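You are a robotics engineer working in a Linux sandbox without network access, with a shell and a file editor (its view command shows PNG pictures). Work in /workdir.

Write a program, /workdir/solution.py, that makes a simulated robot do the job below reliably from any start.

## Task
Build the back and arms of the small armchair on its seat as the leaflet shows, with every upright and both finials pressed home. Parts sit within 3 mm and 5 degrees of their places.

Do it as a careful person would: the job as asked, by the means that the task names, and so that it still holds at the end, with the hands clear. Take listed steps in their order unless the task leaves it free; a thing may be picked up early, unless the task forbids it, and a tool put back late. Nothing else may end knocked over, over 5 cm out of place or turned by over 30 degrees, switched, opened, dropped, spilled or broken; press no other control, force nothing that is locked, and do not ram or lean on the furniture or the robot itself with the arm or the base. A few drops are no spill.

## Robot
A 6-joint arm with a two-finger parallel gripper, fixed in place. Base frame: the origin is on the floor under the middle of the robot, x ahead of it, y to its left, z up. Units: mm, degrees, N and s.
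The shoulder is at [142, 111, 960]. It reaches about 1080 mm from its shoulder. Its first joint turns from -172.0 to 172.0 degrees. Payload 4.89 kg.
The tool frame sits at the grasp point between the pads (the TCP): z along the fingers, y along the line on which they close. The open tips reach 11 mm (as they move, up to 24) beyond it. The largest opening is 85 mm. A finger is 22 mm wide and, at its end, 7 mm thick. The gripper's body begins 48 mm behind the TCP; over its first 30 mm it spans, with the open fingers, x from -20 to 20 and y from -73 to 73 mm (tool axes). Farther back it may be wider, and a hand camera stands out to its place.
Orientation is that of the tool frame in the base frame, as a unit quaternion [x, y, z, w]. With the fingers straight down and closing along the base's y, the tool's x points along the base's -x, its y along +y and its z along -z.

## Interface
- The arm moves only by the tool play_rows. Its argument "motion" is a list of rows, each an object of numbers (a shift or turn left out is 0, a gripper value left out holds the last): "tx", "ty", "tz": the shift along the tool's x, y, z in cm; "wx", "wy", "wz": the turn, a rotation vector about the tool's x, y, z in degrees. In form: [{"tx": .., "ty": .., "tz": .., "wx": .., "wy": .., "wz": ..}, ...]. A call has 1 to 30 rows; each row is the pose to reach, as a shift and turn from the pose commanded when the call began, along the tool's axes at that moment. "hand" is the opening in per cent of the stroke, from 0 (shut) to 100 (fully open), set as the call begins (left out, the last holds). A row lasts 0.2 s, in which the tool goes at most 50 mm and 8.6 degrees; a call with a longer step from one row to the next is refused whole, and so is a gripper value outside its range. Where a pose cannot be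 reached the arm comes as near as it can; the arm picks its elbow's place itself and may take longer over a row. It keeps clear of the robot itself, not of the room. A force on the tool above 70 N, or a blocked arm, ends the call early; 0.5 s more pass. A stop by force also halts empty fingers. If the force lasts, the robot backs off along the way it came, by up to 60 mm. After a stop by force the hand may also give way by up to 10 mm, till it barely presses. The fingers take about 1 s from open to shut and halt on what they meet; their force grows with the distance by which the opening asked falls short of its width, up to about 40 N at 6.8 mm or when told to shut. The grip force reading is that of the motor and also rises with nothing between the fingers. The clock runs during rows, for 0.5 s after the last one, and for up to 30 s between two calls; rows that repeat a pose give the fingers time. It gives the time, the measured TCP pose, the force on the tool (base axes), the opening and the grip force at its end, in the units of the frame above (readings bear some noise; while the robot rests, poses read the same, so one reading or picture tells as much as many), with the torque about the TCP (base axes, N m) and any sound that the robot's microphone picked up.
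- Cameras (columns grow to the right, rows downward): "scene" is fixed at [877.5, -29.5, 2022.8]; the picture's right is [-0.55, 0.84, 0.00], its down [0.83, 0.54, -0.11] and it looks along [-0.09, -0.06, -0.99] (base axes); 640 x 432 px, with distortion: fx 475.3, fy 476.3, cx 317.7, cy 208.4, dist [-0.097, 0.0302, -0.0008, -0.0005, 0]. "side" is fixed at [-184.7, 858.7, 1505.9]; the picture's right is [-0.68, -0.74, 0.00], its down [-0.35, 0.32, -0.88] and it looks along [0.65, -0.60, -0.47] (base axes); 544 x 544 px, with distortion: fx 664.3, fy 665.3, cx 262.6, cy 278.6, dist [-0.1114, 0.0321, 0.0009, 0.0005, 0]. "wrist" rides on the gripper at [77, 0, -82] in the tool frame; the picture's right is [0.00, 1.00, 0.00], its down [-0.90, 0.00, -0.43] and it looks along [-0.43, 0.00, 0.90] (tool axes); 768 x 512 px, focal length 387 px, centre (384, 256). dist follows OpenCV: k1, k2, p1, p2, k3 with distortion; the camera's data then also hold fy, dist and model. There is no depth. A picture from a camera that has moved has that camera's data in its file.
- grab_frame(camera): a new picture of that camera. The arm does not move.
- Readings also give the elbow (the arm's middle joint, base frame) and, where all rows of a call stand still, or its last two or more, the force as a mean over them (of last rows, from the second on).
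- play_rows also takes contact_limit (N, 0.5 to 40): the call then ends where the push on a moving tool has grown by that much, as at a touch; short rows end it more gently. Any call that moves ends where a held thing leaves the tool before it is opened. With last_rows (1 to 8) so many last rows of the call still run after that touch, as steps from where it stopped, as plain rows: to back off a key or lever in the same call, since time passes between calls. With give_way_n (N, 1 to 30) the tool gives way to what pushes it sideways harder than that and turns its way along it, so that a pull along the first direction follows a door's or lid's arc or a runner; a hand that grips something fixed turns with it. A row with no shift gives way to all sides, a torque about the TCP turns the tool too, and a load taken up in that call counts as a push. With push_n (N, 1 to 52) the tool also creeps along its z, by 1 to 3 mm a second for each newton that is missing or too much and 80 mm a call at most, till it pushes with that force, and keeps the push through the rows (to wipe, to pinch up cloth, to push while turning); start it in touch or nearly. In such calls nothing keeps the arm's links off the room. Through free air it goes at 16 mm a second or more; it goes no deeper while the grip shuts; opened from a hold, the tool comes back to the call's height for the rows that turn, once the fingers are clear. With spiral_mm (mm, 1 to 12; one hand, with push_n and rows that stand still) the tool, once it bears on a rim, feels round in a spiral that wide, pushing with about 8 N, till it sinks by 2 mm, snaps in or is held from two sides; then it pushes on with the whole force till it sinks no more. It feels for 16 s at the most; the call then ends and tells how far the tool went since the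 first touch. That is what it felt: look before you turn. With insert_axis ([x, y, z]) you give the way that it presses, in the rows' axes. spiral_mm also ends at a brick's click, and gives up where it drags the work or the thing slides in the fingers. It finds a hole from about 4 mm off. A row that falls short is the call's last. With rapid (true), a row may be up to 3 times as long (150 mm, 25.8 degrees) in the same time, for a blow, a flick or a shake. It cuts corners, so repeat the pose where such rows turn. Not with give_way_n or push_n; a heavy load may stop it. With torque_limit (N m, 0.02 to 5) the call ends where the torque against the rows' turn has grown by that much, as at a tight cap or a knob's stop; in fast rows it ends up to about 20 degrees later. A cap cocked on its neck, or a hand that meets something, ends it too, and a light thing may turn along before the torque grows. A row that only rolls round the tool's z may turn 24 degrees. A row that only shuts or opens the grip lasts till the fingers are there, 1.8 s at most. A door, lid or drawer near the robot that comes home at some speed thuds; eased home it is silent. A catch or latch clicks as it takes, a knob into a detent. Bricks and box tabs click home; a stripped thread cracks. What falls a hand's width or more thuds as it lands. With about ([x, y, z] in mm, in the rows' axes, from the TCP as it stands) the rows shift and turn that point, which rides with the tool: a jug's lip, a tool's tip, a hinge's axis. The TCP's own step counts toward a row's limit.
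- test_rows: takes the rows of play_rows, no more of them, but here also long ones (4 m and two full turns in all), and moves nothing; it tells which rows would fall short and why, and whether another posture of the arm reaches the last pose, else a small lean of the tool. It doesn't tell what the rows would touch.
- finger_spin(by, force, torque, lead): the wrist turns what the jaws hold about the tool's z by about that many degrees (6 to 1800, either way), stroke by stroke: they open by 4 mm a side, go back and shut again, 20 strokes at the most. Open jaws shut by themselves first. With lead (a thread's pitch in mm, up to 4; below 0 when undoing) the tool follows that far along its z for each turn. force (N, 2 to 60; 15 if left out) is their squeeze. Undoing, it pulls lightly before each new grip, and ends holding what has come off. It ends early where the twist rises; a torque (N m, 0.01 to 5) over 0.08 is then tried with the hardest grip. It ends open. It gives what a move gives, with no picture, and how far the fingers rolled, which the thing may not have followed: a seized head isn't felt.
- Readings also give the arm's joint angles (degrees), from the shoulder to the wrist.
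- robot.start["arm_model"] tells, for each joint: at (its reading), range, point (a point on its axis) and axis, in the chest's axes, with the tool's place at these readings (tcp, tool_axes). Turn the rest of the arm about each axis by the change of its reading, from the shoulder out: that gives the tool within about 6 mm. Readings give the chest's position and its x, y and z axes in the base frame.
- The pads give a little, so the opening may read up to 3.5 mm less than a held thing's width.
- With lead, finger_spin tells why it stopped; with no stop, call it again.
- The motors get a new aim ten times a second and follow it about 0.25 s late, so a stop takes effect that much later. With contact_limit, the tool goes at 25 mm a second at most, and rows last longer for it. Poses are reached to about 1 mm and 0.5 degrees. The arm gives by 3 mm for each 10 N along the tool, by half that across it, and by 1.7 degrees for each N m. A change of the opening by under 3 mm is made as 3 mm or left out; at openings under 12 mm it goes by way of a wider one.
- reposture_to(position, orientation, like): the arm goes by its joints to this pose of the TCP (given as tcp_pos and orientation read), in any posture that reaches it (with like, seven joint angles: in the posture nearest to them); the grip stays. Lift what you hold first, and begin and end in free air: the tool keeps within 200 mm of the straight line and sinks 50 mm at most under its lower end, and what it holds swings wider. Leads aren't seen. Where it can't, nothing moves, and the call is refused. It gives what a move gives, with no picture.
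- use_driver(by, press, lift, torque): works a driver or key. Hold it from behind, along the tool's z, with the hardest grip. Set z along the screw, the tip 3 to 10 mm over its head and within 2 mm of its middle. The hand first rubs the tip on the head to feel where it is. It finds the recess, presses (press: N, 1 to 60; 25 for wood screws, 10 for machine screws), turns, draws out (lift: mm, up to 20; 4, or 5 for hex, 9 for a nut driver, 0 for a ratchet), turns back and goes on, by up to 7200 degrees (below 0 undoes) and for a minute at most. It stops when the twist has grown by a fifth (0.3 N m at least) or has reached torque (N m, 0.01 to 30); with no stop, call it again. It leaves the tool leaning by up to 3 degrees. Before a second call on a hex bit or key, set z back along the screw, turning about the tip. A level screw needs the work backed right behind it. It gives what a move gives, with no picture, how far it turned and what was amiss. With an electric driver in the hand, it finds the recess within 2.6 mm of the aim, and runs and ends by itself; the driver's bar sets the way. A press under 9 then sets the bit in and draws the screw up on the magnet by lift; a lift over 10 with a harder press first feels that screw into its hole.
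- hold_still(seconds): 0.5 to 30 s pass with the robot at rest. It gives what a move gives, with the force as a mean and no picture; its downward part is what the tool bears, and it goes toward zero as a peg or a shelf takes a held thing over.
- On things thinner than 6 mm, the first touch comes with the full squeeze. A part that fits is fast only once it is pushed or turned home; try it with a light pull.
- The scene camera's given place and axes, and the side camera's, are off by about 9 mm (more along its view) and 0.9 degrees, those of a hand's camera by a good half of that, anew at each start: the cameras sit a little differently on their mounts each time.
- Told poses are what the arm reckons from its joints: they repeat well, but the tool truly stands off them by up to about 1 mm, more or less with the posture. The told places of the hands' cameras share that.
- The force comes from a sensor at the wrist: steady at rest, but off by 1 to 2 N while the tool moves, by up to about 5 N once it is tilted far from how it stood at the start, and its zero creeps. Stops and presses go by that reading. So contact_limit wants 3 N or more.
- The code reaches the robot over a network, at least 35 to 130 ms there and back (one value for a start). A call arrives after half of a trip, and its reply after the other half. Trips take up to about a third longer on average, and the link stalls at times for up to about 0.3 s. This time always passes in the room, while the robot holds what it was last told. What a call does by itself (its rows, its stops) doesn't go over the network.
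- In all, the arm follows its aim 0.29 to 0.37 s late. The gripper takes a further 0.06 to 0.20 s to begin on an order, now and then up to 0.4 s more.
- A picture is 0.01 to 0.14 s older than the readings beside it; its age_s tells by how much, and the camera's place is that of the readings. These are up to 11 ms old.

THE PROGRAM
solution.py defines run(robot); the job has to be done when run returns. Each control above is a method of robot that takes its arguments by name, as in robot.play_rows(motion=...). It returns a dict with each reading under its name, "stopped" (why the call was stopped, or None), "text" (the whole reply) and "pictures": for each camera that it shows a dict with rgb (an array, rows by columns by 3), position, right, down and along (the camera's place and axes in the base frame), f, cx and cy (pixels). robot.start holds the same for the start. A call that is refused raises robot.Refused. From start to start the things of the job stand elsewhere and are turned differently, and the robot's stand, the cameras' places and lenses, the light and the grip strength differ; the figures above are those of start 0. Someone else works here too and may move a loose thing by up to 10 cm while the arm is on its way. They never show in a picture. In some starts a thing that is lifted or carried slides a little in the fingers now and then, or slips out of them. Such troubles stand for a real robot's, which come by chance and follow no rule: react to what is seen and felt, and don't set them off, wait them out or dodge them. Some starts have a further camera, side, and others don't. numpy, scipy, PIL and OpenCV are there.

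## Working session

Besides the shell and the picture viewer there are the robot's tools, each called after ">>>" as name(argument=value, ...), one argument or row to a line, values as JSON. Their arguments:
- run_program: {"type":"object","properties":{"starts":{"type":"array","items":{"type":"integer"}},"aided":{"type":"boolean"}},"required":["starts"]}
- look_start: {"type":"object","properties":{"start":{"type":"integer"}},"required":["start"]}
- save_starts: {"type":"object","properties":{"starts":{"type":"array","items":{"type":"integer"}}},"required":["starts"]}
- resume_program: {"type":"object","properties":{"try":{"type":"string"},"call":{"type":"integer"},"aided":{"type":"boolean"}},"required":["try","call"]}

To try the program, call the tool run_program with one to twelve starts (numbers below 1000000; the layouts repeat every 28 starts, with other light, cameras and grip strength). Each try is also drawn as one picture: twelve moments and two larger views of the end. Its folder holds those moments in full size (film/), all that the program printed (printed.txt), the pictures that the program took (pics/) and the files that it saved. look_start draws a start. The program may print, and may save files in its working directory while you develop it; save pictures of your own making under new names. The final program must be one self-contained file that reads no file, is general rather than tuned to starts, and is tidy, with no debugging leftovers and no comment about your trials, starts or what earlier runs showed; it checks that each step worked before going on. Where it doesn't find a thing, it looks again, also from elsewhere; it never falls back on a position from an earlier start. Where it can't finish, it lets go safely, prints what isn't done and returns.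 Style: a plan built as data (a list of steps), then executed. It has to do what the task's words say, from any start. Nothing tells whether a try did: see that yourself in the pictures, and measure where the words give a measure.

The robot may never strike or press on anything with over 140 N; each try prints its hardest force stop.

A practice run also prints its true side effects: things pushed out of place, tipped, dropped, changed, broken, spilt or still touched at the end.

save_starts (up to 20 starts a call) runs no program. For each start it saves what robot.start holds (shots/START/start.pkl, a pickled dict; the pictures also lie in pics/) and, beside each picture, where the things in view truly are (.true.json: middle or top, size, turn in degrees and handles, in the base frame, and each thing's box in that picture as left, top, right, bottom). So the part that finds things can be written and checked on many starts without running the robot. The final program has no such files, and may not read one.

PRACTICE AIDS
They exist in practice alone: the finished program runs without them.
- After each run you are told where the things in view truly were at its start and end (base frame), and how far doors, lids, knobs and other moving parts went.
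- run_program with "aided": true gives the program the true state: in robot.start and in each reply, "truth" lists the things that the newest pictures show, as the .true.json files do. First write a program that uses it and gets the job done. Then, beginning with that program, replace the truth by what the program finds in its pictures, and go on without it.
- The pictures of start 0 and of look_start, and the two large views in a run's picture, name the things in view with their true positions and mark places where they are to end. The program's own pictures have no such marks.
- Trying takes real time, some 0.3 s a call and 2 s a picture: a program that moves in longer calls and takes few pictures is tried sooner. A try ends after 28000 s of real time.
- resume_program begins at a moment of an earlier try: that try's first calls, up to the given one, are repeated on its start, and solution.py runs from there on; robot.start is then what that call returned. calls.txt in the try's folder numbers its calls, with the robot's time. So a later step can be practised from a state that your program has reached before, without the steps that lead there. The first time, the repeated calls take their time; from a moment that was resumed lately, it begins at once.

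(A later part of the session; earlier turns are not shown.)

```bash
cd /workdir; cat dev/p3_motion.py; cat dev/tail.py; cat dev/st.sh dev/log.sh dev/resume.sh
```

```text
# ---------------------------------------------------------------- moving

BASE_AXIS = np.array([60.0, 0.0, 960.0])
ARM_LENGTH, WRIST_OFFSET, WRIST_LINK, TOOL_LENGTH = 817.0, 134.0, 99.7, 241.7
CAMERA = np.array([77.0, 0.0, -82.0])
SIGHT = unit(np.array([-0.16, 0.0, 1.0]))
STROKE = 85.0
CLEARANCE = 24


def tool_pose(point, yaw, lean):
    """The fingers at a point, leaning toward a heading, with the camera behind them."""
    return frame(*point, yaw, lean) @ FINGERS_DOWN


def backed(pose, distance):
    return pose @ frame(z=-distance)


def advanced(pose, distance):
    """A tool pose shifted level along its heading."""
    return frame(*moved(frame(yaw=coordinates(pose @ FINGERS_DOWN)[3]), (distance, 0, 0))) @ pose


def bearing(point):
    return np.degrees(np.arctan2(point[1] - BASE_AXIS[1], point[0] - BASE_AXIS[0]))


def viewing_pose(target, yaw, lean, distance):
    """The tool pose that has the target in the middle of the picture's free part."""
    return tool_pose(target, yaw, lean) @ frame(*-(CAMERA + distance * SIGHT))


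def in_sight(pose, points):
    """Whether the wrist camera shows all points clear of the fingers from this tool pose."""
    x, y, z = (moved(inverse(pose), points) - CAMERA).T
    return np.all((x < 0.09 * z) & (x > -0.52 * z) & (np.abs(y) < 0.85 * z))


def posture(pose):
    """The arm at this tool pose: spare reach, first joint, wrist bend, last joint, wrist housings."""
    axis = pose[:3, 2]
    wrist = pose[:3, 3] - TOOL_LENGTH * axis - BASE_AXIS
    swing = np.arctan2(wrist[1], wrist[0]) - np.arcsin(min(WRIST_OFFSET / norm(wrist[:2]), 1))
    left = np.array([-np.sin(swing), np.cos(swing), 0])
    out = unit(np.cross(axis, left))
    housings = wrist - WRIST_LINK * out - np.outer([0, 0.5, 1], WRIST_OFFSET * left)
    roll = -np.degrees(np.arctan2(-out @ pose[:3, 1], -out @ pose[:3, 0]))
    return (ARM_LENGTH - norm(housings[2]), np.degrees(swing), np.degrees(np.arccos(left @ axis)), roll,
            np.vstack([housings, wrist - WRIST_LINK / 2 * out, wrist]) + BASE_AXIS)


def reachable(pose, spare=5):
    slack, _, bend, roll, _ = posture(pose)
    return spare < slack < 600 and abs(bend - 90) < 73 - spare and abs(roll) < 169 - spare


def block(low, high):
    axes = [np.linspace(a, b, int(np.ceil((b - a) / 9)) + 1) for a, b in zip(low, high)]
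    return np.stack(np.meshgrid(*axes), axis=-1).reshape(-1, 3)


def tip_reach(gap):
    """How far the finger tips stand out beyond the TCP."""
    return 24 - 13 * (gap / STROKE) ** 2


@lru_cache(maxsize=None)
def hand_points(gap):
    """Points all over the gripper and its camera, in the tool frame."""
    tip, half = tip_reach(gap), gap / 2
    stations = np.array([(tip, 11, half + 7.5), (tip - 20, 11, half + 8), (tip - 36, 12, half + 16),
                         (tip - 46, 14, half + 31), (tip - 57, 19, half + 35),
                         (-58 - gap / 4, 19, 62 + gap / 8), (-98, 19, 62 + gap / 8)])
    levels = np.arange(tip, -98, -4)
    depths, widths = (np.interp(-levels, -stations[:, 0], column) for column in stations.T[1:])
    finger = np.vstack([block((-depth, half, z), (depth, width, z)) for z, depth, width in zip(levels, depths, widths)])
    body = np.vstack([at_height(arc(0, 0, 40, count=20), z) for z in range(-95, -250, -12)])
    return np.vstack([finger, finger * [1, -1, 1], body,
                      block((-56, -18, -125), (-32, 18, -76)), block((40, -14, -122), (98, 14, -80))])


class Relief:
    """The height of everything on the table, for keeping the hand clear."""

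    def __init__(self, table, things):
        self.chart = Chart(TABLE_AREA, 3.0)
        self.table = table
        self.heights = np.full(self.chart.shape, table, np.float32)
        pieces = [moved(thing.place, piece) for thing in things for piece in thing.shape.pieces]
        for piece in sorted(pieces, key=lambda piece: piece[:, 2].max()):
            self.chart.paint(self.heights, piece, piece[:, 2].max())
        self.widened = {}

    def room(self, points, margin):
        """The least height of the points over anything within the margin around them."""
        if margin not in self.widened:
            self.widened[margin] = self.chart.grown(self.heights, margin)
        return (points[:, 2] - self.widened[margin][self.chart.cells(points)]).min()

    def bedded(self, shape, pose, margin):
        """A part's pose, tipped lengthwise and raised until it rests on whatever lies within the margin under it."""
        x, y, _ = pose[:3, np.argmax(np.ptp(shape.points, axis=0))]
        pivot = frame(*moved(pose, shape.balance), np.degrees(np.arctan2(y, x)))
        tipped = (pivot @ frame(lean=lean) @ inverse(pivot) @ pose for lean in np.arange(-30, 30.1, 0.5))
        return min((raised(pose, -self.room(moved(pose, shape.points), margin)) for pose in tipped),
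                   key=lambda pose: moved(pose, shape.balance)[2])

    def allows(self, pose, points, margin, over=None, spare=5):
        """Whether the arm reaches this pose with these points of the tool frame and its wrist clear."""
        return (reachable(pose, spare) and self.room(posture(pose)[4], 70) > 70
                and self.room(moved(pose, points), margin) > (margin if over is None else over))

    def leeway(self, poses, points):
        """The widest margin that the hand has at all these poses, or 0."""
        fitting = takewhile(lambda margin: all(self.allows(pose, points, margin, 2) for pose in poses), (3, 6, 9, 12))
        return max(fitting, default=0)


def hand_coordinates(pose):
    """Coordinates of a tool pose, with the yaw counted the way the last joint can turn to it."""
    values = coordinates(pose @ FINGERS_DOWN)
    _, swing, _, roll, _ = posture(pose)
    values[3] = swing - roll + wrapped(values[3] - swing + roll)
    return values


def between(a, b, step, turn, eased=False):
    """Tool poses on the line between two sets of hand coordinates."""
    count = max(norm(b[:3] - a[:3]) / step, np.abs(b[3:] - a[3:]).sum() / turn)
    count = int(count * (1.6 if eased else 1)) + 1 + eased
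    shares = np.arange(1, count + 1) / count
    if eased:
        shares = (1 - np.cos(np.pi * shares)) / 2
    return [frame(*(a + share * (b - a))) @ FINGERS_DOWN for share in shares]


def route(start, goal, relief, points):
    """Corners of a free way, or None: straight, or else up, drawn in toward the base as need be, and down."""
    a, b = hand_coordinates(start), hand_coordinates(goal)
    known = {}

    def free(first, last, margin=CLEARANCE):
        key = (*first, *last, margin)
        if key not in known:
            known[key] = all(relief.allows(pose, points, margin, spare=1) for pose in between(first, last, 9, 3))
        return known[key]

    def ways_out(end, height):
        for pull in (0, 60, 120, 200, 280):
            top = end - np.r_[pull * unit(end[:2] - BASE_AXIS[:2]), min(end[2] - height, 0), 0, 0, 0]
            for share in (1, 0.5, 0) if pull else (1,):
                corner = np.r_[end[:2], end[2] + share * (top[2] - end[2]), end[3:]]
                if free(top, top) and free(end, corner, 2) and free(corner, top, 2):
                    yield pull, [corner, top]
                    break

    if free(a, b):
        return [a, b]
    for height in relief.table + np.arange(90, 500, 25):
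        pairs = [(pull_a + pull_b, [a, *out, *back[::-1], b])
                 for pull_a, out in ways_out(a, height) for pull_b, back in ways_out(b, height)]
        for _, corners in sorted(pairs, key=lambda pair: pair[0]):
            if free(corners[2], corners[3]):
                return corners
    return None


class Hand:
    """The gripper, moved relative to its measured pose."""

    def __init__(self, robot):
        self.robot, self.reading = robot, robot.start
        self.heard = ""
        self.load = []
        self.free_force = np.zeros(3)

    @property
    def place(self):
        pose = frame(*self.reading["tcp_pos"])
        pose[:3, :3] = Rotation.from_quat(self.reading["orientation"]).as_matrix()
        return pose

    @property
    def gap(self):
        return self.reading["finger_gap"]

    @property
    def force(self):
        return np.array(self.reading.get("mean force", self.reading["contact_force"]))

    @property
    def push(self):
        return self.force - self.free_force

    def tare(self):
        """Takes the present force as that of free air, and listens afresh."""
        self.free_force, self.heard = self.force, ""

    def play(self, steps, **options):
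        """Plays shifts and turns in the tool's axes; returns whether they ran to their end."""
        names = ("tx", "ty", "tz", "wx", "wy", "wz")
        rows = [dict(zip(names, map(float, step / [10, 10, 10, 1, 1, 1]))) for step in np.array(steps)]
        try:
            self.reading = self.robot.play_rows(motion=rows, **options)
        except self.robot.Refused as refusal:
            raise Trouble(f"a move was refused ({refusal})") from refusal
        self.heard += str(self.reading.get("heard", ""))
        return not self.reading["stopped"]

    def glide(self, goal, step=40, **options):
        """Moves straight through free air."""
        poses = between(hand_coordinates(self.place), hand_coordinates(goal), step, 7, eased=True)
        for first in range(0, len(poses), 28):
            steps = [difference(self.place, pose) for pose in poses[first:first + 28]]
            if not self.play(steps + steps[-1:] * 2, **options):
                raise Trouble(f"the hand was {self.reading['stopped']}")
        if norm(self.place[:3, 3] - goal[:3, 3]) > 12:
            raise Trouble("the hand fell short of its goal")

    def settle(self, goal):
        """Glides gently to the goal and trims off what error is left."""
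        for _ in range(3):
            self.glide(goal, 12, contact_limit=8)
            error = difference(self.place, goal)
            if norm(error[:3]) < 0.7 and norm(error[3:]) < 0.3:
                return

    def shift(self, way, step, limit=None):
        """Moves by a vector in base axes; returns False where the push against it grew by the limit."""
        count = int(norm(way) / step) + 1
        local = np.r_[way @ self.place[:3, :3], 0, 0, 0] / count
        before = self.force
        for done in range(0, count, 27):
            steps = [local * (k + 1) for k in range(min(27, count - done))]
            if not self.play(steps + steps[-1:] * 3, **({"contact_limit": limit} if limit else {})):
                return False
            if limit and (before - self.force) @ unit(way) > limit - 1:
                return False
        return True

    def lift(self, height):
        """Moves up; returns False where something holds the hand down or the load leaves it."""
        level = self.place[2, 3] + height
        for _ in range(8):
            if self.shift((level - self.place[2, 3]) * UP, 3, limit=6):
                return True
            if self.push[2] < -5 or "left the tool" in str(self.reading["stopped"]):
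                break
        return False

    def press(self, most, rocking=()):
        """Pushes down ever harder, then rocks by these shifts, until a joint snaps; returns whether it did."""
        pushes = [0, 0]
        for _ in range(14):
            pushes.append(self.push[2])
            sliding = 10 < pushes[-1] < pushes[-3] + 1 or pushes[-1] < max(pushes) - 12
            if "snap" in self.heard or pushes[-1] > most or sliding:
                break
            self.shift(-2.5 * UP, 1)
        for way in rocking:
            if "snap" not in self.heard and self.push[2] > 10:
                self.shift(way, 1)
        self.relax()
        return "snap" in self.heard

    def relax(self):
        """Gives way until the force is back at its value in free air."""
        for _ in range(4):
            if norm(self.push) < 3.5:
                return
            self.shift(self.push * [0.2, 0.2, 0.4], 3)

    def set_gap(self, gap):
        self.play(np.zeros((7, 6)), hand=float(min(100, 100 * gap / STROKE)))


# ================================================================ development only
import warnings as _wn; _wn.simplefilter("ignore")
import pickle as _pk, time as _tm, traceback as _tb, inspect as _ins
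np.set_printoptions(suppress=True, linewidth=220, precision=1)
_LOG, _S = [], {"truth": None, "n": 0, "calls": 0, "pics": 0, "time": 0}


def _say(*a):
    print(f"[{_S['calls']}]", *a)


def _callers():
    import sys
    f, out = sys._getframe(2), []
    while f and len(out) < 9:
        if not f.f_code.co_name.startswith("<"):
            out.append(f.f_code.co_name)
        f = f.f_back
    return out


class _Spy:
    def __init__(self, robot):
        self.r, self.start = robot, robot.start
        self.Refused = robot.Refused

    def __getattr__(self, name):
        def call(**k):
            out = getattr(self.r, name)(**k)
            _S["calls"] += 1
            _S["time"] = out.get("time", _S["time"])
            if out.get("truth") is not None:
                _S["truth"] = out["truth"]
            if name == "play_rows":
                opts = {a: round(b, 1) if isinstance(b, float) else b for a, b in k.items() if a not in ("motion", "insert_axis")}
                who = _callers()
                held = _S["shop"].hand.load if "shop" in _S else []
                slid, _S["gap"] = held and abs(out["finger_gap"] - _S.get("gap", 0)) > 0.45, out["finger_gap"]
                if slid or set(who) & {"shift", "set_gap"} or out["stopped"] or out.get("heard") or "reach" in out["text"]:
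                    _say("  ", "<".join(who[1:4]), opts or "", np.array(out["tcp_pos"]), "F", np.array(out.get("mean force", out["contact_force"])), "M%.2f" % norm(out["moment"][:2]), "gap", out["finger_gap"], out["finger_force"],
                         (out["stopped"] or "").replace("the force on the tool changed by as much as was asked; the commanded pose now lies on the row's line, as far along as the tool got", "touch"), out.get("heard", ""), out["text"][:250] if "reach" in out["text"] or "spiral" in who else "")
            return out
        return call


def _things():
    t = _S["truth"]
    return t["things"] if isinstance(t, dict) else t or []


def _true(name, near):
    t = [x for x in _things() if name in x["name"]]
    if not t:
        return ""
    x = min(t, key=lambda x: norm(np.array(x["centre"]) - near))
    return f"true-fit {np.array(x['centre']) - near} yaw {x.get('yaw')} tilt {x.get('tilt')}"


_fit = fit_contour
_pending = []


def _mid(shape):
    return np.r_[(shape.points.max(0) + shape.points.min(0))[:2] / 2, shape.height / 2]


def _record(who, view, shape, pose, out, share):
    _say(f"fit#{len(_LOG)}", who, shape.name, "moved", difference(pose, out), f"share {share:.2f} yaw {coordinates(out)[3]:.1f}", _true(shape.name, moved(out, _mid(shape))))
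    _LOG.append(dict(who=who, shape=shape.name, pose=pose, out=out, share=share, told=view.told, cam=view.pose, f=view.focus, c=view.centre, size=view.size, truth=_S["truth"],
                     tool=_S["shop"].hand.place, jpg=cv2.imencode(".jpg", view.rgb.astype(np.uint8)[..., ::-1], [1, 95])[1]))


def fit_contour(view, shape, pose, *a, **k):
    out, share = _fit(view, shape, pose, *a, **k)
    who = _callers()[0]
    if who in ("locate", "candidates", "agreement", "see_in_hand", "fit", "post_top"):
        _pending.append((view, shape, out, share))
    elif who != "hop" or share <= 0.6:
        _record(who, view, shape, pose, out, share)
    return out, share


def _wrap(cls, name, thing_of):
    inner = getattr(cls, name)

    def outer(self, *a, **k):
        thing = thing_of(self, *a)
        before = thing.place
        _pending.clear()
        try:
            return inner(self, *a, **k)
        finally:
            own = [p for p in _pending if p[1] is thing.shape]
            if own:
                own = [p for p in own if p[0] is own[-1][0]]
                view, shape, out, share = min(own, key=lambda p: (round(norm(p[2] - thing.place), 1) > 0, -p[3]))
                _record(name + " " + " ".join(f"{p[3]:.2f}" for p in own[:2]), view, shape, before, out, share)
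    setattr(cls, name, outer)


_wrap(Bench, "locate", lambda s, t, *a: t)
_pin = Bench.pinpoint


def _pin2(self, part):
    _pending.clear()
    out = _pin(self, part)
    _say("pinpoint", out, part.propped, [round(float(p[3]), 2) for p in _pending[-3:]], moved(part.pose, part.shape.centre), _true(part.shape.name, moved(part.pose, _mid(part.shape))))
    return out


Bench.pinpoint = _pin2
_wrap(Workshop, "see_in_hand", lambda s, *a: s.held)
_joint = Workshop.see_hole


def _joint2(self, *a):
    out = _joint(*a)
    _say("joint", out[:2])
    return out


Workshop.see_hole = _joint2
_feel = Workshop.feel_down


def _feel2(self, *a):
    out = _feel(self, *a)
    _say(f"left {out:.1f}")
    return out


Workshop.feel_down = _feel2
_ptop = post_top


def post_top(view, place, guesses):
    _pending.clear()
    out = _ptop(view, place, guesses)
    _, shape, pose, share = max(_pending, key=lambda p: p[3])
    _record("post_top", view, shape, frame(*place - BACK_POST.height * UP), pose, share)
    return out


_hop = Workshop.hop


def _hop2(self, goal):
    out = _hop(self, goal)
    if not out:
        _say("HOPFAIL", self.hand.place[:3, 3], self.hand.gap)
    return out


Workshop.hop = _hop2
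_lev = Workshop.level_out


def _lev2(self, points):
    out = _lev(self, points)
    _say(f"level {out - self.table - (ARM_LEVEL if self.held.shape is CHAIR_ARM else RAIL_LEVEL):.1f}")
    return out


Workshop.level_out = _lev2
_cal = calibrate


def calibrate(views, seat):
    m, s, e = _cal(views, seat)
    _say("calibrated", difference(np.eye(4), m).round(2).tolist(), coordinates(s).round(2).tolist(), round(e, 2))
    return m, s, e


_find = Survey.find


def _find2(self, thing, *a, **k):
    pose, share = _find(self, thing, *a, **k)
    _say("find", thing.shape.name, coordinates(pose), f"{share:.2f}", _true(thing.shape.name, moved(pose, _mid(thing.shape))))
    return pose, share


Survey.find = _find2
_init = Workshop.__init__


def _init2(self, robot):
    _init(self, robot)
    _S["shop"] = self


Workshop.__init__ = _init2
_tinit = Trouble.__init__


def _tinit2(self, *a):
    _tinit(self, *a)
    _say("TROUBLE", *a, "in", "<".join(_callers()[:4]))


Trouble.__init__ = _tinit2
_run = run
_SHAPES = {s.name: s for s in (LONG_SPINDLE, BACK_POST, SHORT_SPINDLE, ARM_STUMP, FINIAL, CHAIR_ARM, CREST_RAIL, TALL_RACK, SHORT_RACK, SEAT, LEAFLET)}
_STATES = {}


def _dump(t):
    return (t.shape.name, t.pose.tolist(), [_dump(x) for x in t.load])


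def _undump(d, carrier=None):
    t = Thing(_SHAPES[d[0]], np.eye(4))
    t.put(np.array(d[1]), carrier)
    for x in d[2]:
        _undump(x, t)
    return t


def _state(s):
    chart, top = s.table_top
    return dict(call=_S["calls"], mount=s.mount.tolist(), table=float(s.table), err=s.scene_error.tolist(), chair=_dump(s.chair), racks=[_dump(r) for r in s.racks],
                leaflet=_dump(s.leaflet), loose=[_dump(b) for b in s.loose], hull=cv2.convexHull(chart.points[top > 0][:, :2].astype(np.float32))[:, 0].tolist())


def _restore(s, d):
    _S["calls"] = d["call"]
    s.mount, s.table, s.scene_error = np.array(d["mount"]), d["table"], np.array(d["err"])
    s.chair, s.leaflet = _undump(d["chair"]), _undump(d["leaflet"])
    s.racks, s.loose = [_undump(x) for x in d["racks"]], [_undump(x) for x in d["loose"]]
    chart = Chart(TABLE_AREA, 4.0, TABLE_HEIGHT)
    s.table_top = chart, np.zeros(chart.shape, np.float32)
    chart.paint(s.table_top[1], np.array(d["hull"]), 1)


_carry = Workshop.carry_out
_FROM, _UNTIL, _STATE = 0, 99, None


def _carry2(self, step):
    k = PLAN.index(step)
    if k < _FROM or k > _UNTIL:
        return
    if k == _FROM and _STATE:
        _restore(self, _STATE)
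    if k:
        _STATES[k] = _state(self)
    _say(f"=== step {k} {step.name} t={_S['time']:.0f}")
    return _carry(self, step)


Workshop.carry_out = _carry2


def run(robot):
    t = _tm.time()
    try:
        _run(_Spy(robot))
    except Exception:
        print(_tb.format_exc())
    _pk.dump(_LOG, open("log.pkl", "wb"))
    _pk.dump(_STATES, open("states.pkl", "wb"))
    print(("." + " " * 700 + "\n") * 2, end="")
    print("calls", _S["calls"], "real", round(_tm.time() - t), "cpu", round(_tm.process_time()))


_tas = turned_as_seen


def turned_as_seen(view, pose):
    out = _tas(view, pose)
    row = np.array(SPINDLE_ROW)
    eye = moved(inverse(pose), view.eye)
    h, w = view.sample(view.brightness() + 1, view.project([moved(pose, at_height(bowed(y, 0), 42 * (eye[2] > 0))) for y in (row, row + 19)]))
    _say("holes", (h / w).round(2).tolist(), "eye", eye, "TURNED" if out is not pose else "")
    return out
#!/bin/bash
# st.sh RUN STEP [width]
awk -v a=$2 '/=== step/{on=($4==a)} on' /workdir/runs/$1/printed.txt | sed -E "s/contact_limit/lim/; s/stopped in row/row/; s/see_in_hand [0-9. ]*/inhand /; s/  +/ /g; s/\[ /[/g; s/ \]/]/g; s/<(press_in|thread|carry_out)//; s/[{}']//g" | cut -c1-${3:-150}
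#!/bin/bash
# log.sh RUN FROMCALL TOCALL
awk -v a=$2 -v b=$3 'match($0,/^\[[0-9]+\]/){n=substr($0,2,RLENGTH-2)+0; if(n>=a&&n<=b) print}' /workdir/runs/$1/printed.txt | sed -E "s/contact_limit/lim/; s/stopped in row/row/; s/see_in_hand [0-9. ]*/inhand /; s/  +/ /g; s/\[ /[/g; s/ \]/]/g; s/<(press_in|thread|carry_out)//; s/[{}']//g" | cut -c1-${4:-170}
#!/bin/bash
# resume.sh RUN STEP [UNTIL] [extras]
cd /workdir
python - $1 $2 ${3:-99} <<'Q'
import sys,glob,pickle
f=glob.glob(f'runs/{sys.argv[1]}/states.pkl')[0]; k=int(sys.argv[2]); d=pickle.load(open(f,'rb'))[k]
open('dev/res.py','w').write(f'\n_FROM, _UNTIL, _STATE = {k}, {sys.argv[3]}, {d!r}\n'); print(f, 'call', d['call'])
Q
shift; shift; shift
dev/build.sh tail res "$@"
```

```bash
cd /workdir; dev/st.sh 058_start123 15 175 | grep -v "set_gap" | tail -120
```

```text
[873] === step 15 put on crest rail t=1540
[875] fit#74 post_top back post moved [-0.8 1.4 0. 0. 0. 0.] share 0.96 yaw 0.0 true-fit [0.8 -0.6 -0.8] yaw -113.0 tilt 0
[877] fit#75 post_top back post moved [-1.4 0.4 0. 0. 0. 0.] share 1.00 yaw 0.0 true-fit [2. -0.5 -0.8] yaw -132.0 tilt 0
[879] fit#76 locate 1.00 0.19 crest rail moved [-0.2 -0.2 0. 0. 0. -0.1] share 1.00 yaw -95.5 true-fit [-0.3 0.3 -1.3] yaw 175.0 tilt 0
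[879] holes [0.9800000190734863, 1.0299999713897705, 1.0199999809265137, 1.0099999904632568, 0.8899999856948853] eye [175.1 -67.8 299.2] 
[882] fit#77 confirm crest rail moved [-0.1 0.3 0. 0. 0. 0.] share 1.00 yaw -95.5 true-fit [-0.7 0.2 -1.3] yaw 175.0 tilt 0
[886] fit#78 confirm crest rail moved [0.1 -0.3 0. 0. 0. 0.] share 1.00 yaw -95.5 true-fit [-0.4 0.2 -1.3] yaw 175.0 tilt 0
[888] shift<lift<take lim: 6 [909. 271.9 821.2] F [0.4 -0.3 -1.] M0.09 gap 20.7 26.0 
[895] shift<put_down<relocate lim: 6 [802.3 293.5 782.2] F [0.8 -0.2 -0.2] M0.13 gap 20.7 25.9 
[896] shift<put_down<relocate lim: 6 [802.7 293.2 777.6] F [0.9 -0.1 1.1] M0.21 gap 20.7 25.9 row 7: touch 
[901] fit#79 locate 1.00 0.11 crest rail moved [0.6 0.2 0. 0. 0. -0.5] share 1.00 yaw 80.3 true-fit [-0.5 -0.6 -1.3] yaw -10.0 tilt 0
[901] holes [0.9700000286102295, 1.0199999809265137, 0.9800000190734863, 1.0, 0.8999999761581421] eye [-182.7 51.7 298.2] 
[905] fit#80 confirm crest rail moved [-0.3 -0.1 0. 0. 0. -0.] share 1.00 yaw 80.3 true-fit [-0.6 -0.3 -1.3] yaw -10.0 tilt 0
[909] fit#81 confirm crest rail moved [-0.3 -0.1 0. 0. 0. -0.] share 0.96 yaw 80.3 true-fit [-0.7 -0. -1.3] yaw -10.0 tilt 0
[911] shift<lift<take lim: 6 [790.3 295.9 824.2] F [1.3 -0.1 -0.6] M0.21 gap 21.1 25.7 
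[917] fit#82 inhand crest rail moved [0.8 -0.2 -0.1 0.8 0.1 1.] share 0.76 yaw 0.9 true-fit [-0.5 1.2 -6.] yaw -88.0 tilt 1
[919] shift<slip_over lim: 5 [923. -137.9 1056.9] F [0.9 -0.3 0.5] M0.18 gap 20.7 26.2 
[922] shift<slip_over lim: 5 [922.2 -138.3 1041.7] F [1.3 -0.4 0.6] M0.28 gap 20.7 26.0 
[923] fit#83 inhand crest rail moved [0.1 0. -0. 0.1 -0. 0.1] share 0.93 yaw 0.0 true-fit [-1.1 1.1 -6.5] yaw -89.0 tilt 1
[924] level 45.8
[926] shift<lower lim: 5 [923.9 -137.2 1007.8] F [1.1 -0.3 1.6] M0.34 gap 20.7 26.0 
[927] shift<lower lim: 5 [923.5 -137. 1006.7] F [0.7 -0.3 2.4] M0.35 gap 20.7 25.6 row 5: touch 
[928] fit#84 inhand crest rail moved [-0.1 0.4 -0.1 0.7 -0. -0.2] share 0.83 yaw -0.2 true-fit [-0.3 0.5 -6.8] yaw -89.0 tilt 0
[929] level 7.6
[933] shift<lower lim: 5 [926.1 -136.9 1006.8] F [1.4 -0.6 1.1] M0.33 gap 20.7 25.7 row 7: touch 
[934] fit#85 inhand crest rail moved [-0.1 0.2 -0.1 0.7 -0. 0.1] share 0.90 yaw 0.0 true-fit [-0.8 0.6 -5.9] yaw -89.0 tilt 1
[936] level 8.2
[940] shift<lower lim: 5 [924.2 -135. 1007.] F [1.2 -0.6 1.6] M0.34 gap 21.1 26.1 row 8: touch 
[941] fit#86 inhand crest rail moved [0.1 0.1 -0.1 0.2 -0.1 0.] share 0.88 yaw -0.1 true-fit [-0.8 0.7 -6.3] yaw -90.0 tilt 1
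[944] level 8.1
[947] shift<lower lim: 5 [921.6 -135.3 1009.1] F [3.3 -1.3 0.9] M0.16 gap 21.1 26.0 row 7: touch 
[948] fit#87 inhand crest rail moved [0. 0.3 -0.1 0.5 -0.1 -0.1] share 0.91 yaw -0.2 true-fit [-0.2 1. -6.4] yaw -90.0 tilt 1
[950] level 10.9
[954] shift<lower lim: 5 [920.4 -136.9 1012.2] F [1.7 -0.6 1.3] M0.19 gap 21.1 25.8 row 6: touch 
[955] fit#88 inhand crest rail moved [-0.1 0.3 -0.1 0.4 -0.1 -0.2] share 0.88 yaw -0.6 true-fit [0.1 0.7 -6.5] yaw -90.0 tilt 1
[957] level 13.0
[961] shift<lower lim: 5 [921.2 -138.6 1015.9] F [1.5 -0.4 0.4] M0.18 gap 21.1 25.9 row 6: touch 
[962] fit#89 inhand crest rail moved [0. 0.4 -0.2 0.9 -0.1 -0.] share 0.87 yaw 0.0 true-fit [0.2 0.6 -6.1] yaw -89.0 tilt 1
[965] level 18.1
[969] shift<lower lim: 5 [923.8 -138. 1006.9] F [1.8 0.1 2.9] M0.39 gap 21.1 26.2 row 14: touch 
[970] fit#90 inhand crest rail moved [0. 0.4 -0.2 1.1 0. 0.1] share 0.85 yaw 0.1 true-fit [-0.5 0.4 -6.2] yaw -89.0 tilt 1
[973] level 8.7
[976] shift<lower lim: 5 [923.2 -135.9 1006.6] F [1.6 -0.3 2.6] M0.37 gap 21.1 26.0 row 8: touch 
[977] fit#91 inhand crest rail moved [-0.2 0.2 -0.1 0.5 0. -0.] share 0.87 yaw -0.1 true-fit [-0.7 0.5 -6.1] yaw -89.0 tilt 1
[980] level 7.7
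[984] shift<lower lim: 5 [925.6 -135.9 1011.7] F [1.1 -0.1 1.4] M0.20 gap 21.1 26.4 row 4: touch 
[985] fit#92 inhand crest rail moved [0. -0. -0. 0.2 0. 0.3] share 0.88 yaw 0.2 true-fit [-0.3 0.8 -6.1] yaw -89.0 tilt 2
[987] level 11.2
[991] shift<lower lim: 5 [924.6 -133.8 1008.] F [1.6 -1. 1.7] M0.47 gap 21.1 25.8 row 10: touch 
[992] fit#93 inhand crest rail moved [0.2 0.1 -0. 0.3 0. 0.1] share 0.84 yaw -0.2 true-fit [0. 0.4 -6.7] yaw -90.0 tilt 2
[995] level 9.8
[999] shift<lower lim: 5 [922.3 -133.6 1011.5] F [1. 0.3 0.1] M0.33 gap 21.1 25.5 row 5: touch 
[1000] fit#94 inhand crest rail moved [0.1 0.2 -0. 0.5 0.1 -0.1] share 0.84 yaw -0.1 true-fit [-0.9 0.4 -6.1] yaw -90.0 tilt 2
[1002] level 12.8
[1006] shift<lower lim: 5 [920.9 -135.6 1013.7] F [1.8 -0.4 2.2] M0.52 gap 21.1 25.6 row 8: touch 
[1007] fit#95 inhand crest rail moved [-0.5 0.3 -0.1 0.2 -0.1 -0.4] share 0.87 yaw -0.3 true-fit [0. 0.3 -7.3] yaw -90.0 tilt 1
[1009] level 15.5
[1009] TROUBLE the crest rail doesnt go onto the uprights in lower<carry_out<_carry2
[1011] fit#96 inhand crest rail moved [0.1 0. -0.1 0.3 -0.1 0.2] share 0.87 yaw -0.2 true-fit [-0.5 0.9 -6.7] yaw -90.0 tilt 2
[1012] shift<lift<set_back lim: 6 [921.2 -135.2 1018.7] F [2.3 0.8 -1.9] M0.37 gap 21.1 25.3 row 3: touch 
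[1013] shift<lift<set_back lim: 6 [921.2 -135.2 1019.5] F [2.8 0.9 -1.2] M0.33 gap 21.1 26.6 row 3: touch 
[1014] shift<lift<set_back lim: 6 [921.8 -135. 1019.8] F [1.8 0.9 -1.5] M0.07 gap 21.1 25.6 row 3: touch 
[1015] shift<lift<set_back lim: 6 [921.5 -134.4 1020.8] F [2.5 0.4 0.2] M0.29 gap 21.1 25.6 row 3: touch 
[1016] shift<lift<set_back lim: 6 [920.8 -134.6 1021.3] F [1.9 -0.2 -0.6] M0.46 gap 21.1 25.4 row 3: touch 
[1017] shift<lift<set_back lim: 6 [921.5 -134.8 1021.5] F [2.7 1.5 -1.5] M0.25 gap 21.1 25.8 row 3: touch 
[1018] shift<lift<set_back lim: 6 [921.5 -134.5 1021.8] F [2.3 0.3 -1.4] M0.23 gap 21.1 25.8 row 3: touch 
[1019] shift<lift<set_back lim: 6 [921.2 -134.5 1022.] F [1.9 0.2 -1.5] M0.28 gap 21.1 25.5 row 3: touch 
Stopped, as the crest rail is stuck. Not done: put on crest rail, press on finial, press on finial.
. 
. 
calls 1024 real 2305 cpu 154
```

```bash
cd /workdir; dev/log.sh 058_start124 895 930 200 | head -70
```

```text
[895] set_gap<let_go hand: 37.6 [874.5 -99.9 1004.9] F [-1.2 -1. 0.6] M0.23 gap 32.5 0.1 
[897] fit#85 thread crest rail moved [1.4 0.4 0. 0. 0. -0.2] share 0.95 yaw -0.2 true-fit [0.3 -1.1 -0.1] yaw -90.0 tilt 1
[897] === step 16 press on finial t=1576
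[903] fit#86 locate 0.96 0.96 short rack moved [-4.2 0.9 0.1 0. 0. 179.5] share 0.96 yaw 3.5 
[904] set_gap<take<fetch hand: 45.9 [739.6 -283.2 989.2] F [0. -1.6 -0.1] M0.18 gap 39.5 0.0 
[910] fit#87 confirm ball finial moved [-0.6 0.1 0. 0. 0. 0.] share 0.87 yaw -55.9 true-fit [1.1 -1.6 -0.1] yaw -87.0 tilt 0
[914] set_gap<take<fetch hand: 0.0 [710.3 -386.6 803.7] F [-0.9 -0.9 -0.2] M0.15 gap 26.8 23.1 
[915] shift<lift<take lim: 6 [710.4 -386.9 848.5] F [-1.1 -1. -1.1] M0.19 gap 26.8 23.6 
[916] fit#88 inhand ball finial moved [-0.7 0.3 -0. -0. 0. 0.] share 0.87 yaw -56.0 true-fit [-0.1 -1.3 0.] yaw -87.0 tilt 0
[920] glide<hop<_hop2 [607.5 -325.7 849.2] F [-1.3 -1. -0.1] M0.20 gap 0.0 17.1 row 4: the held thing left the tool; the commanded pose is now the measured one 
[920] TROUBLE the hand was row 4: the held thing left the tool; the commanded pose is now the measured one in glide<hop<_hop2<carry
[920] HOPFAIL [607.5 -325.7 849.2] 0.0
[921] set_gap<carry<enter hand: 0.0 [607.6 -325.8 849.] F [-1.1 -1.4 -0.4] M0.18 gap 0.0 17.8 thud, thud 
[921] TROUBLE the ball finial doesnt stay in the fingers in carry<enter<carry_out
[922] set_gap<free_hand hand: 0.0 [607.6 -325.8 849.] F [-1.1 -1.4 -0.4] M0.21 gap 0.0 17.7 
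[925] find tall rack [724. 192. 740. 2. -0. 0.] 0.93 
[925] find short rack [764.1 -359.9 740. -176. -0. 0.] 0.96 
[925] TROUBLE there is no free place to look from in look_at<close_looks<pinpoint<_pin2
[925] pinpoint False False [] [-3000. 0. 12.6] true-fit [3445. -18. 2.4] yaw -70.0 tilt 180
[928] find ball finial [993.5 -362.4 749.5 -112. -78. 0.] 0.63 true-fit [-277. 39. 38.4] yaw -87.0 tilt 0
```

```bash
cd /workdir; cat dev/t_inhand.py; cat dev/multi.py; sed -n '/^def fit_contour/,/^def /p' dev/p2_vision.py
```

```text
import sys,glob,pickle,time
for n in ('p1_geometry','p2_vision'): exec(open(f'dev/{n}.py').read())
np.set_printoptions(suppress=True,linewidth=200,precision=1)
SH={s.name:s for s in (LONG_SPINDLE, BACK_POST, SHORT_SPINDLE, ARM_STUMP, FINIAL, CHAIR_ARM, CREST_RAIL)}
def view_of(r):
    v=View.__new__(View); v.told,v.pose,v.focus,v.centre,v.size=r['told'],r['cam'],r['f'],r['c'],r['size']; v.distortion=np.zeros(5)
    v.rgb=cv2.imdecode(r['jpg'],1)[...,::-1].astype(np.float32); return v
def records(pat,names):
    for f in sorted(glob.glob(f'runs/{pat}/log.pkl')):
        for i,r in enumerate(pickle.load(open(f,'rb'))):
            if r['who'].startswith('see_in_hand') and r['shape'] in names and r['truth']:
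                T=r['truth']; T=T['things'] if isinstance(T,dict) else T
                sh=SH[r['shape']]; mid=np.r_[(sh.points.max(0)+sh.points.min(0))[:2]/2,sh.height/2]
                c=[x for x in T if sh.name in x['name']]
                if c: yield f[5:-8]+f':{i}',r,sh,mid,min(c,key=lambda x:norm(np.array(x['centre'])-moved(r['out'],mid)))
def tilt(p): return np.degrees(np.arccos(min(1,p[2,2])))
"""multi.py [cX0,Y0,X1,Y1,ZOOM] RUN:i RUN:i ..."""
import sys; a=sys.argv[1:]; __name__='x'; exec(open('dev/show.py').read())
crop,zoom=None,1
if a[0].startswith('c'): *crop,zoom=map(int,a[0][1:].split(',')); a=a[1:]
sheet([tile(load(x.split(':')[0]+'/')[int(x.split(':')[1])],crop,zoom) for x in a],3 if not crop else max(1,1800//((crop[2]-crop[0])*zoom)))
def fit_contour(view, shape, pose, spread, span, on_green=False, about=np.eye(4), above=-np.inf):
    """Refines a pose by the shape's contour; returns it and the share of the contour that fits.

    spread: the expected error of each shift and turn of the frame `about`; span: the search in pixels;
    above: the height in the shape's frame below which it is hidden.
    """
    x = np.zeros(7)  # the last unknown is how far blur pushes all edges outward

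    def posed(x):
        return pose @ about @ nudge(x[:6] * spread) @ inverse(about)

    for search in (span, span, max(span / 2, 2), max(span / 4, 2), 2):
        eye = moved(inverse(posed(x)), view.eye)
        points, outward = shape.silhouette(eye)
        pixels, along, away = (view.project(moved(posed(x), points + 0.1 * step))
                               for step in (0, unit(np.cross(outward, points - eye)), outward))
        normals = unit(along - pixels)[:, ::-1] * [1, -1]
        normals *= np.sign(np.sum(normals * (away - pixels), axis=1))[:, None]
        offsets, clear = find_edges(view, pixels, normals, search, on_green)
        shown = view.shows(pixels, 4) & (points[:, 2] > above)
        points, normals, edges = (a[shown & clear] for a in (points, normals, pixels + normals * offsets[:, None]))

        def misfit(x):
            return np.sum((view.project(moved(posed(x), points)) - edges) * normals, axis=1) + 0.5 * x[6]

        for _ in range(5):
            errors = misfit(x)
            slopes = np.stack([(misfit(x + 1e-3 * axis) - errors) / 1e-3 for axis in np.eye(7)], axis=1)
            weighted = slopes.T / (1 + (errors / (search / 4)) ** 2) / search
            x = x - np.linalg.solve(weighted @ slopes + np.eye(7), weighted @ errors + x)
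    return posed(x), np.sum(np.abs(misfit(x)) < 1.2) / max(shown.sum(), 20)


def post_top(view, place, guesses):
```

```bash
cd /workdir; for r in runs/058_* runs/049_*; do echo -n "$(basename $r): "; dev/st.sh $(basename $r) 15 200 | grep -E "inhand crest|^\[[0-9]+\] level" | sed -E 's/.*share ([0-9.]+) yaw [-0-9.]+ true-fit \[[-0-9.]+ [-0-9.]+ ([-0-9.]+)\].*/\1:\2/; s/.*level /L/' | head -9 | tr '\n' ' '; echo; done
```

```text
058_start104: 0.93:-0.9 0.93:0. L47.4 0.93:-0.4 L2.4 
058_start106: 0.79:0.2 0.85:-1.4 L47.3 0.88:-5.1 L7.2 0.91:-1.8 L3.5 
058_start110: 1.00:2. 0.76:1.7 L45.1 0.84:2.3 L0.4 
058_start117: 1.00:-1. 1.00:-0.3 L44.5 1.00:-0.7 L1.8 
058_start118: 0.83:-0.8 0.89:-1.1 L45.3 0.89:-1.4 L0.7 
058_start119: 0.90:-0.6 0.93:-1.1 L45.5 0.90:-0.5 L1.2 
058_start120: 0.88:0.6 0.88:0.1 L45.0 0.91:-0.2 L1.4 
058_start121: 0.85:0.3 0.85:-0.1 L45.9 0.74:0.2 L2.6 
058_start122: 0.98:-0.9 0.98:-0.6 L44.3 1.00:-1.1 L1.6 
058_start123: 0.76:-6. 0.93:-6.5 L45.8 0.83:-6.8 L7.6 0.90:-5.9 L8.2 0.88:-6.3 L8.1 
058_start124: 0.87:7. 0.87:7.1 0.89:0.3 0.84:0.1 L45.2 0.89:-0.8 L8.2 0.92:-0.6 L4.7 
058_start84: 0.91:-0.6 0.90:-0.8 L45.3 0.94:-0.7 L1.3 
049_start100: 0.90:-0.6 0.93:-1.6 L44.0 0.97:-1.5 L1.1 
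049_start102: 0.86:0.1 1.00:0.6 L46.9 1.00:0.4 L2.3 
049_start104: 
049_start105: 0.86:0. 0.95:-0.1 L44.1 0.92:-0.2 L1.8 
049_start106: 
049_start109: 0.86:-0.6 0.86:-1. L46.4 0.94:-1.4 L9.1 0.94:-0.9 L9.0 0.92:-1.8 L9.1 
049_start110: 
049_start84: 1.00:-0.1 1.00:-1. 1.00:-0.5 0.98:-0.5 0.98:-0.4 0.98:-0.5 
049_start87: 0.90:-0.5 0.79:-0.9 L43.0 0.97:-0.6 L1.9 
049_start88: 0.95:-0.6 0.90:-1.5 L41.9 0.93:-1. L7.8 1.00:-1.2 L3.1 
049_start91: 0.92:3.1 0.88:2.6 L43.0 0.94:1.6 L3.3 
049_start95: 0.80:0.4 0.95:-0.7 L43.9 0.93:-0.5 L0.3 
```

```bash
cd /workdir; python dev/multi.py 058_start123:82 058_start123:83 058_start123:84 058_start124:76 058_start124:77 058_start119:70 2>&1 | tail -3; dev/st.sh 058_start124 15 200 | grep -E "fit#" | head -12; dev/st.sh 058_start119 15 200 | grep -E "inhand" | head -3
```

```text
[805] fit#69 post_top back post moved [-0.5 0.6 0. 0. 0. 0.] share 0.96 yaw 0.0 true-fit [1.1 -1.3 0.4] yaw -81.0 tilt 0
[807] fit#70 post_top back post moved [-0.1 0.6 0. 0. 0. 0.] share 0.96 yaw 0.0 true-fit [0.8 -1.3 0.4] yaw -144.0 tilt 0
[809] fit#71 locate 1.00 0.18 crest rail moved [0. 0.6 0. 0. 0. 0.1] share 1.00 yaw -102.6 true-fit [1.4 -0.1 -0.1] yaw 167.0 tilt 0
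[817] fit#72 confirm crest rail moved [0.1 -0.2 0. 0. 0. -0.] share 0.99 yaw -102.6 true-fit [1.7 -0.1 -0.1] yaw 167.0 tilt 0
[821] fit#73 confirm crest rail moved [-0.1 -0.2 0. 0. 0. -0.] share 1.00 yaw -102.6 true-fit [1.9 -0.3 -0.1] yaw 167.0 tilt 0
[831] fit#74 inhand crest rail moved [0.1 3.9 -9.9 5.7 0. -0.8] share 0.87 yaw -0.6 true-fit [-0.5 -1.9 7.] yaw -90.0 tilt 1
[833] fit#75 inhand crest rail moved [-0. 0.1 -0. 0.1 -0. -0.] share 0.87 yaw -0.7 true-fit [-0.5 -1.8 7.1] yaw -90.0 tilt 1
[850] fit#76 post_top back post moved [-0.3 0.5 0. 0. 0. 0.] share 0.91 yaw 0.0 true-fit [0.9 -1.2 0.4] yaw -81.0 tilt 0
[852] fit#77 post_top back post moved [0.3 0.6 0. 0. 0. 0.] share 1.00 yaw 0.0 true-fit [0.4 -1.3 0.4] yaw -144.0 tilt 0
[854] fit#78 locate 1.00 0.17 crest rail moved [-4.6 6.4 0.1 0. 0. 0.2] share 1.00 yaw -157.8 true-fit [0.7 -0.5 -0.1] yaw 112.0 tilt 0
[858] fit#79 confirm crest rail moved [-0.5 0.4 0. 0. 0. -0.] share 1.00 yaw -157.8 true-fit [0.1 -0.3 -0.1] yaw 112.0 tilt 0
[861] fit#80 confirm crest rail moved [0.6 -0.6 0. 0. 0. -0.] share 1.00 yaw -157.8 true-fit [0.9 -0.6 -0.1] yaw 112.0 tilt 0
[855] fit#80 inhand crest rail moved [0.6 0.1 -0.1 0.3 0.1 0.2] share 0.90 yaw 0.5 true-fit [-0.1 -0.9 -0.6] yaw -90.0 tilt 0
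[864] fit#81 inhand crest rail moved [0.3 -0.2 0.3 -0.5 0. 0.1] share 0.93 yaw 0.5 true-fit [-0.5 -1.8 -1.1] yaw -90.0 tilt 2
[873] fit#82 inhand crest rail moved [-0.1 -0. 0. -0. -0. 0.] share 0.90 yaw 0.0 true-fit [-0.6 -1. -0.5] yaw -90.0 tilt 0
```

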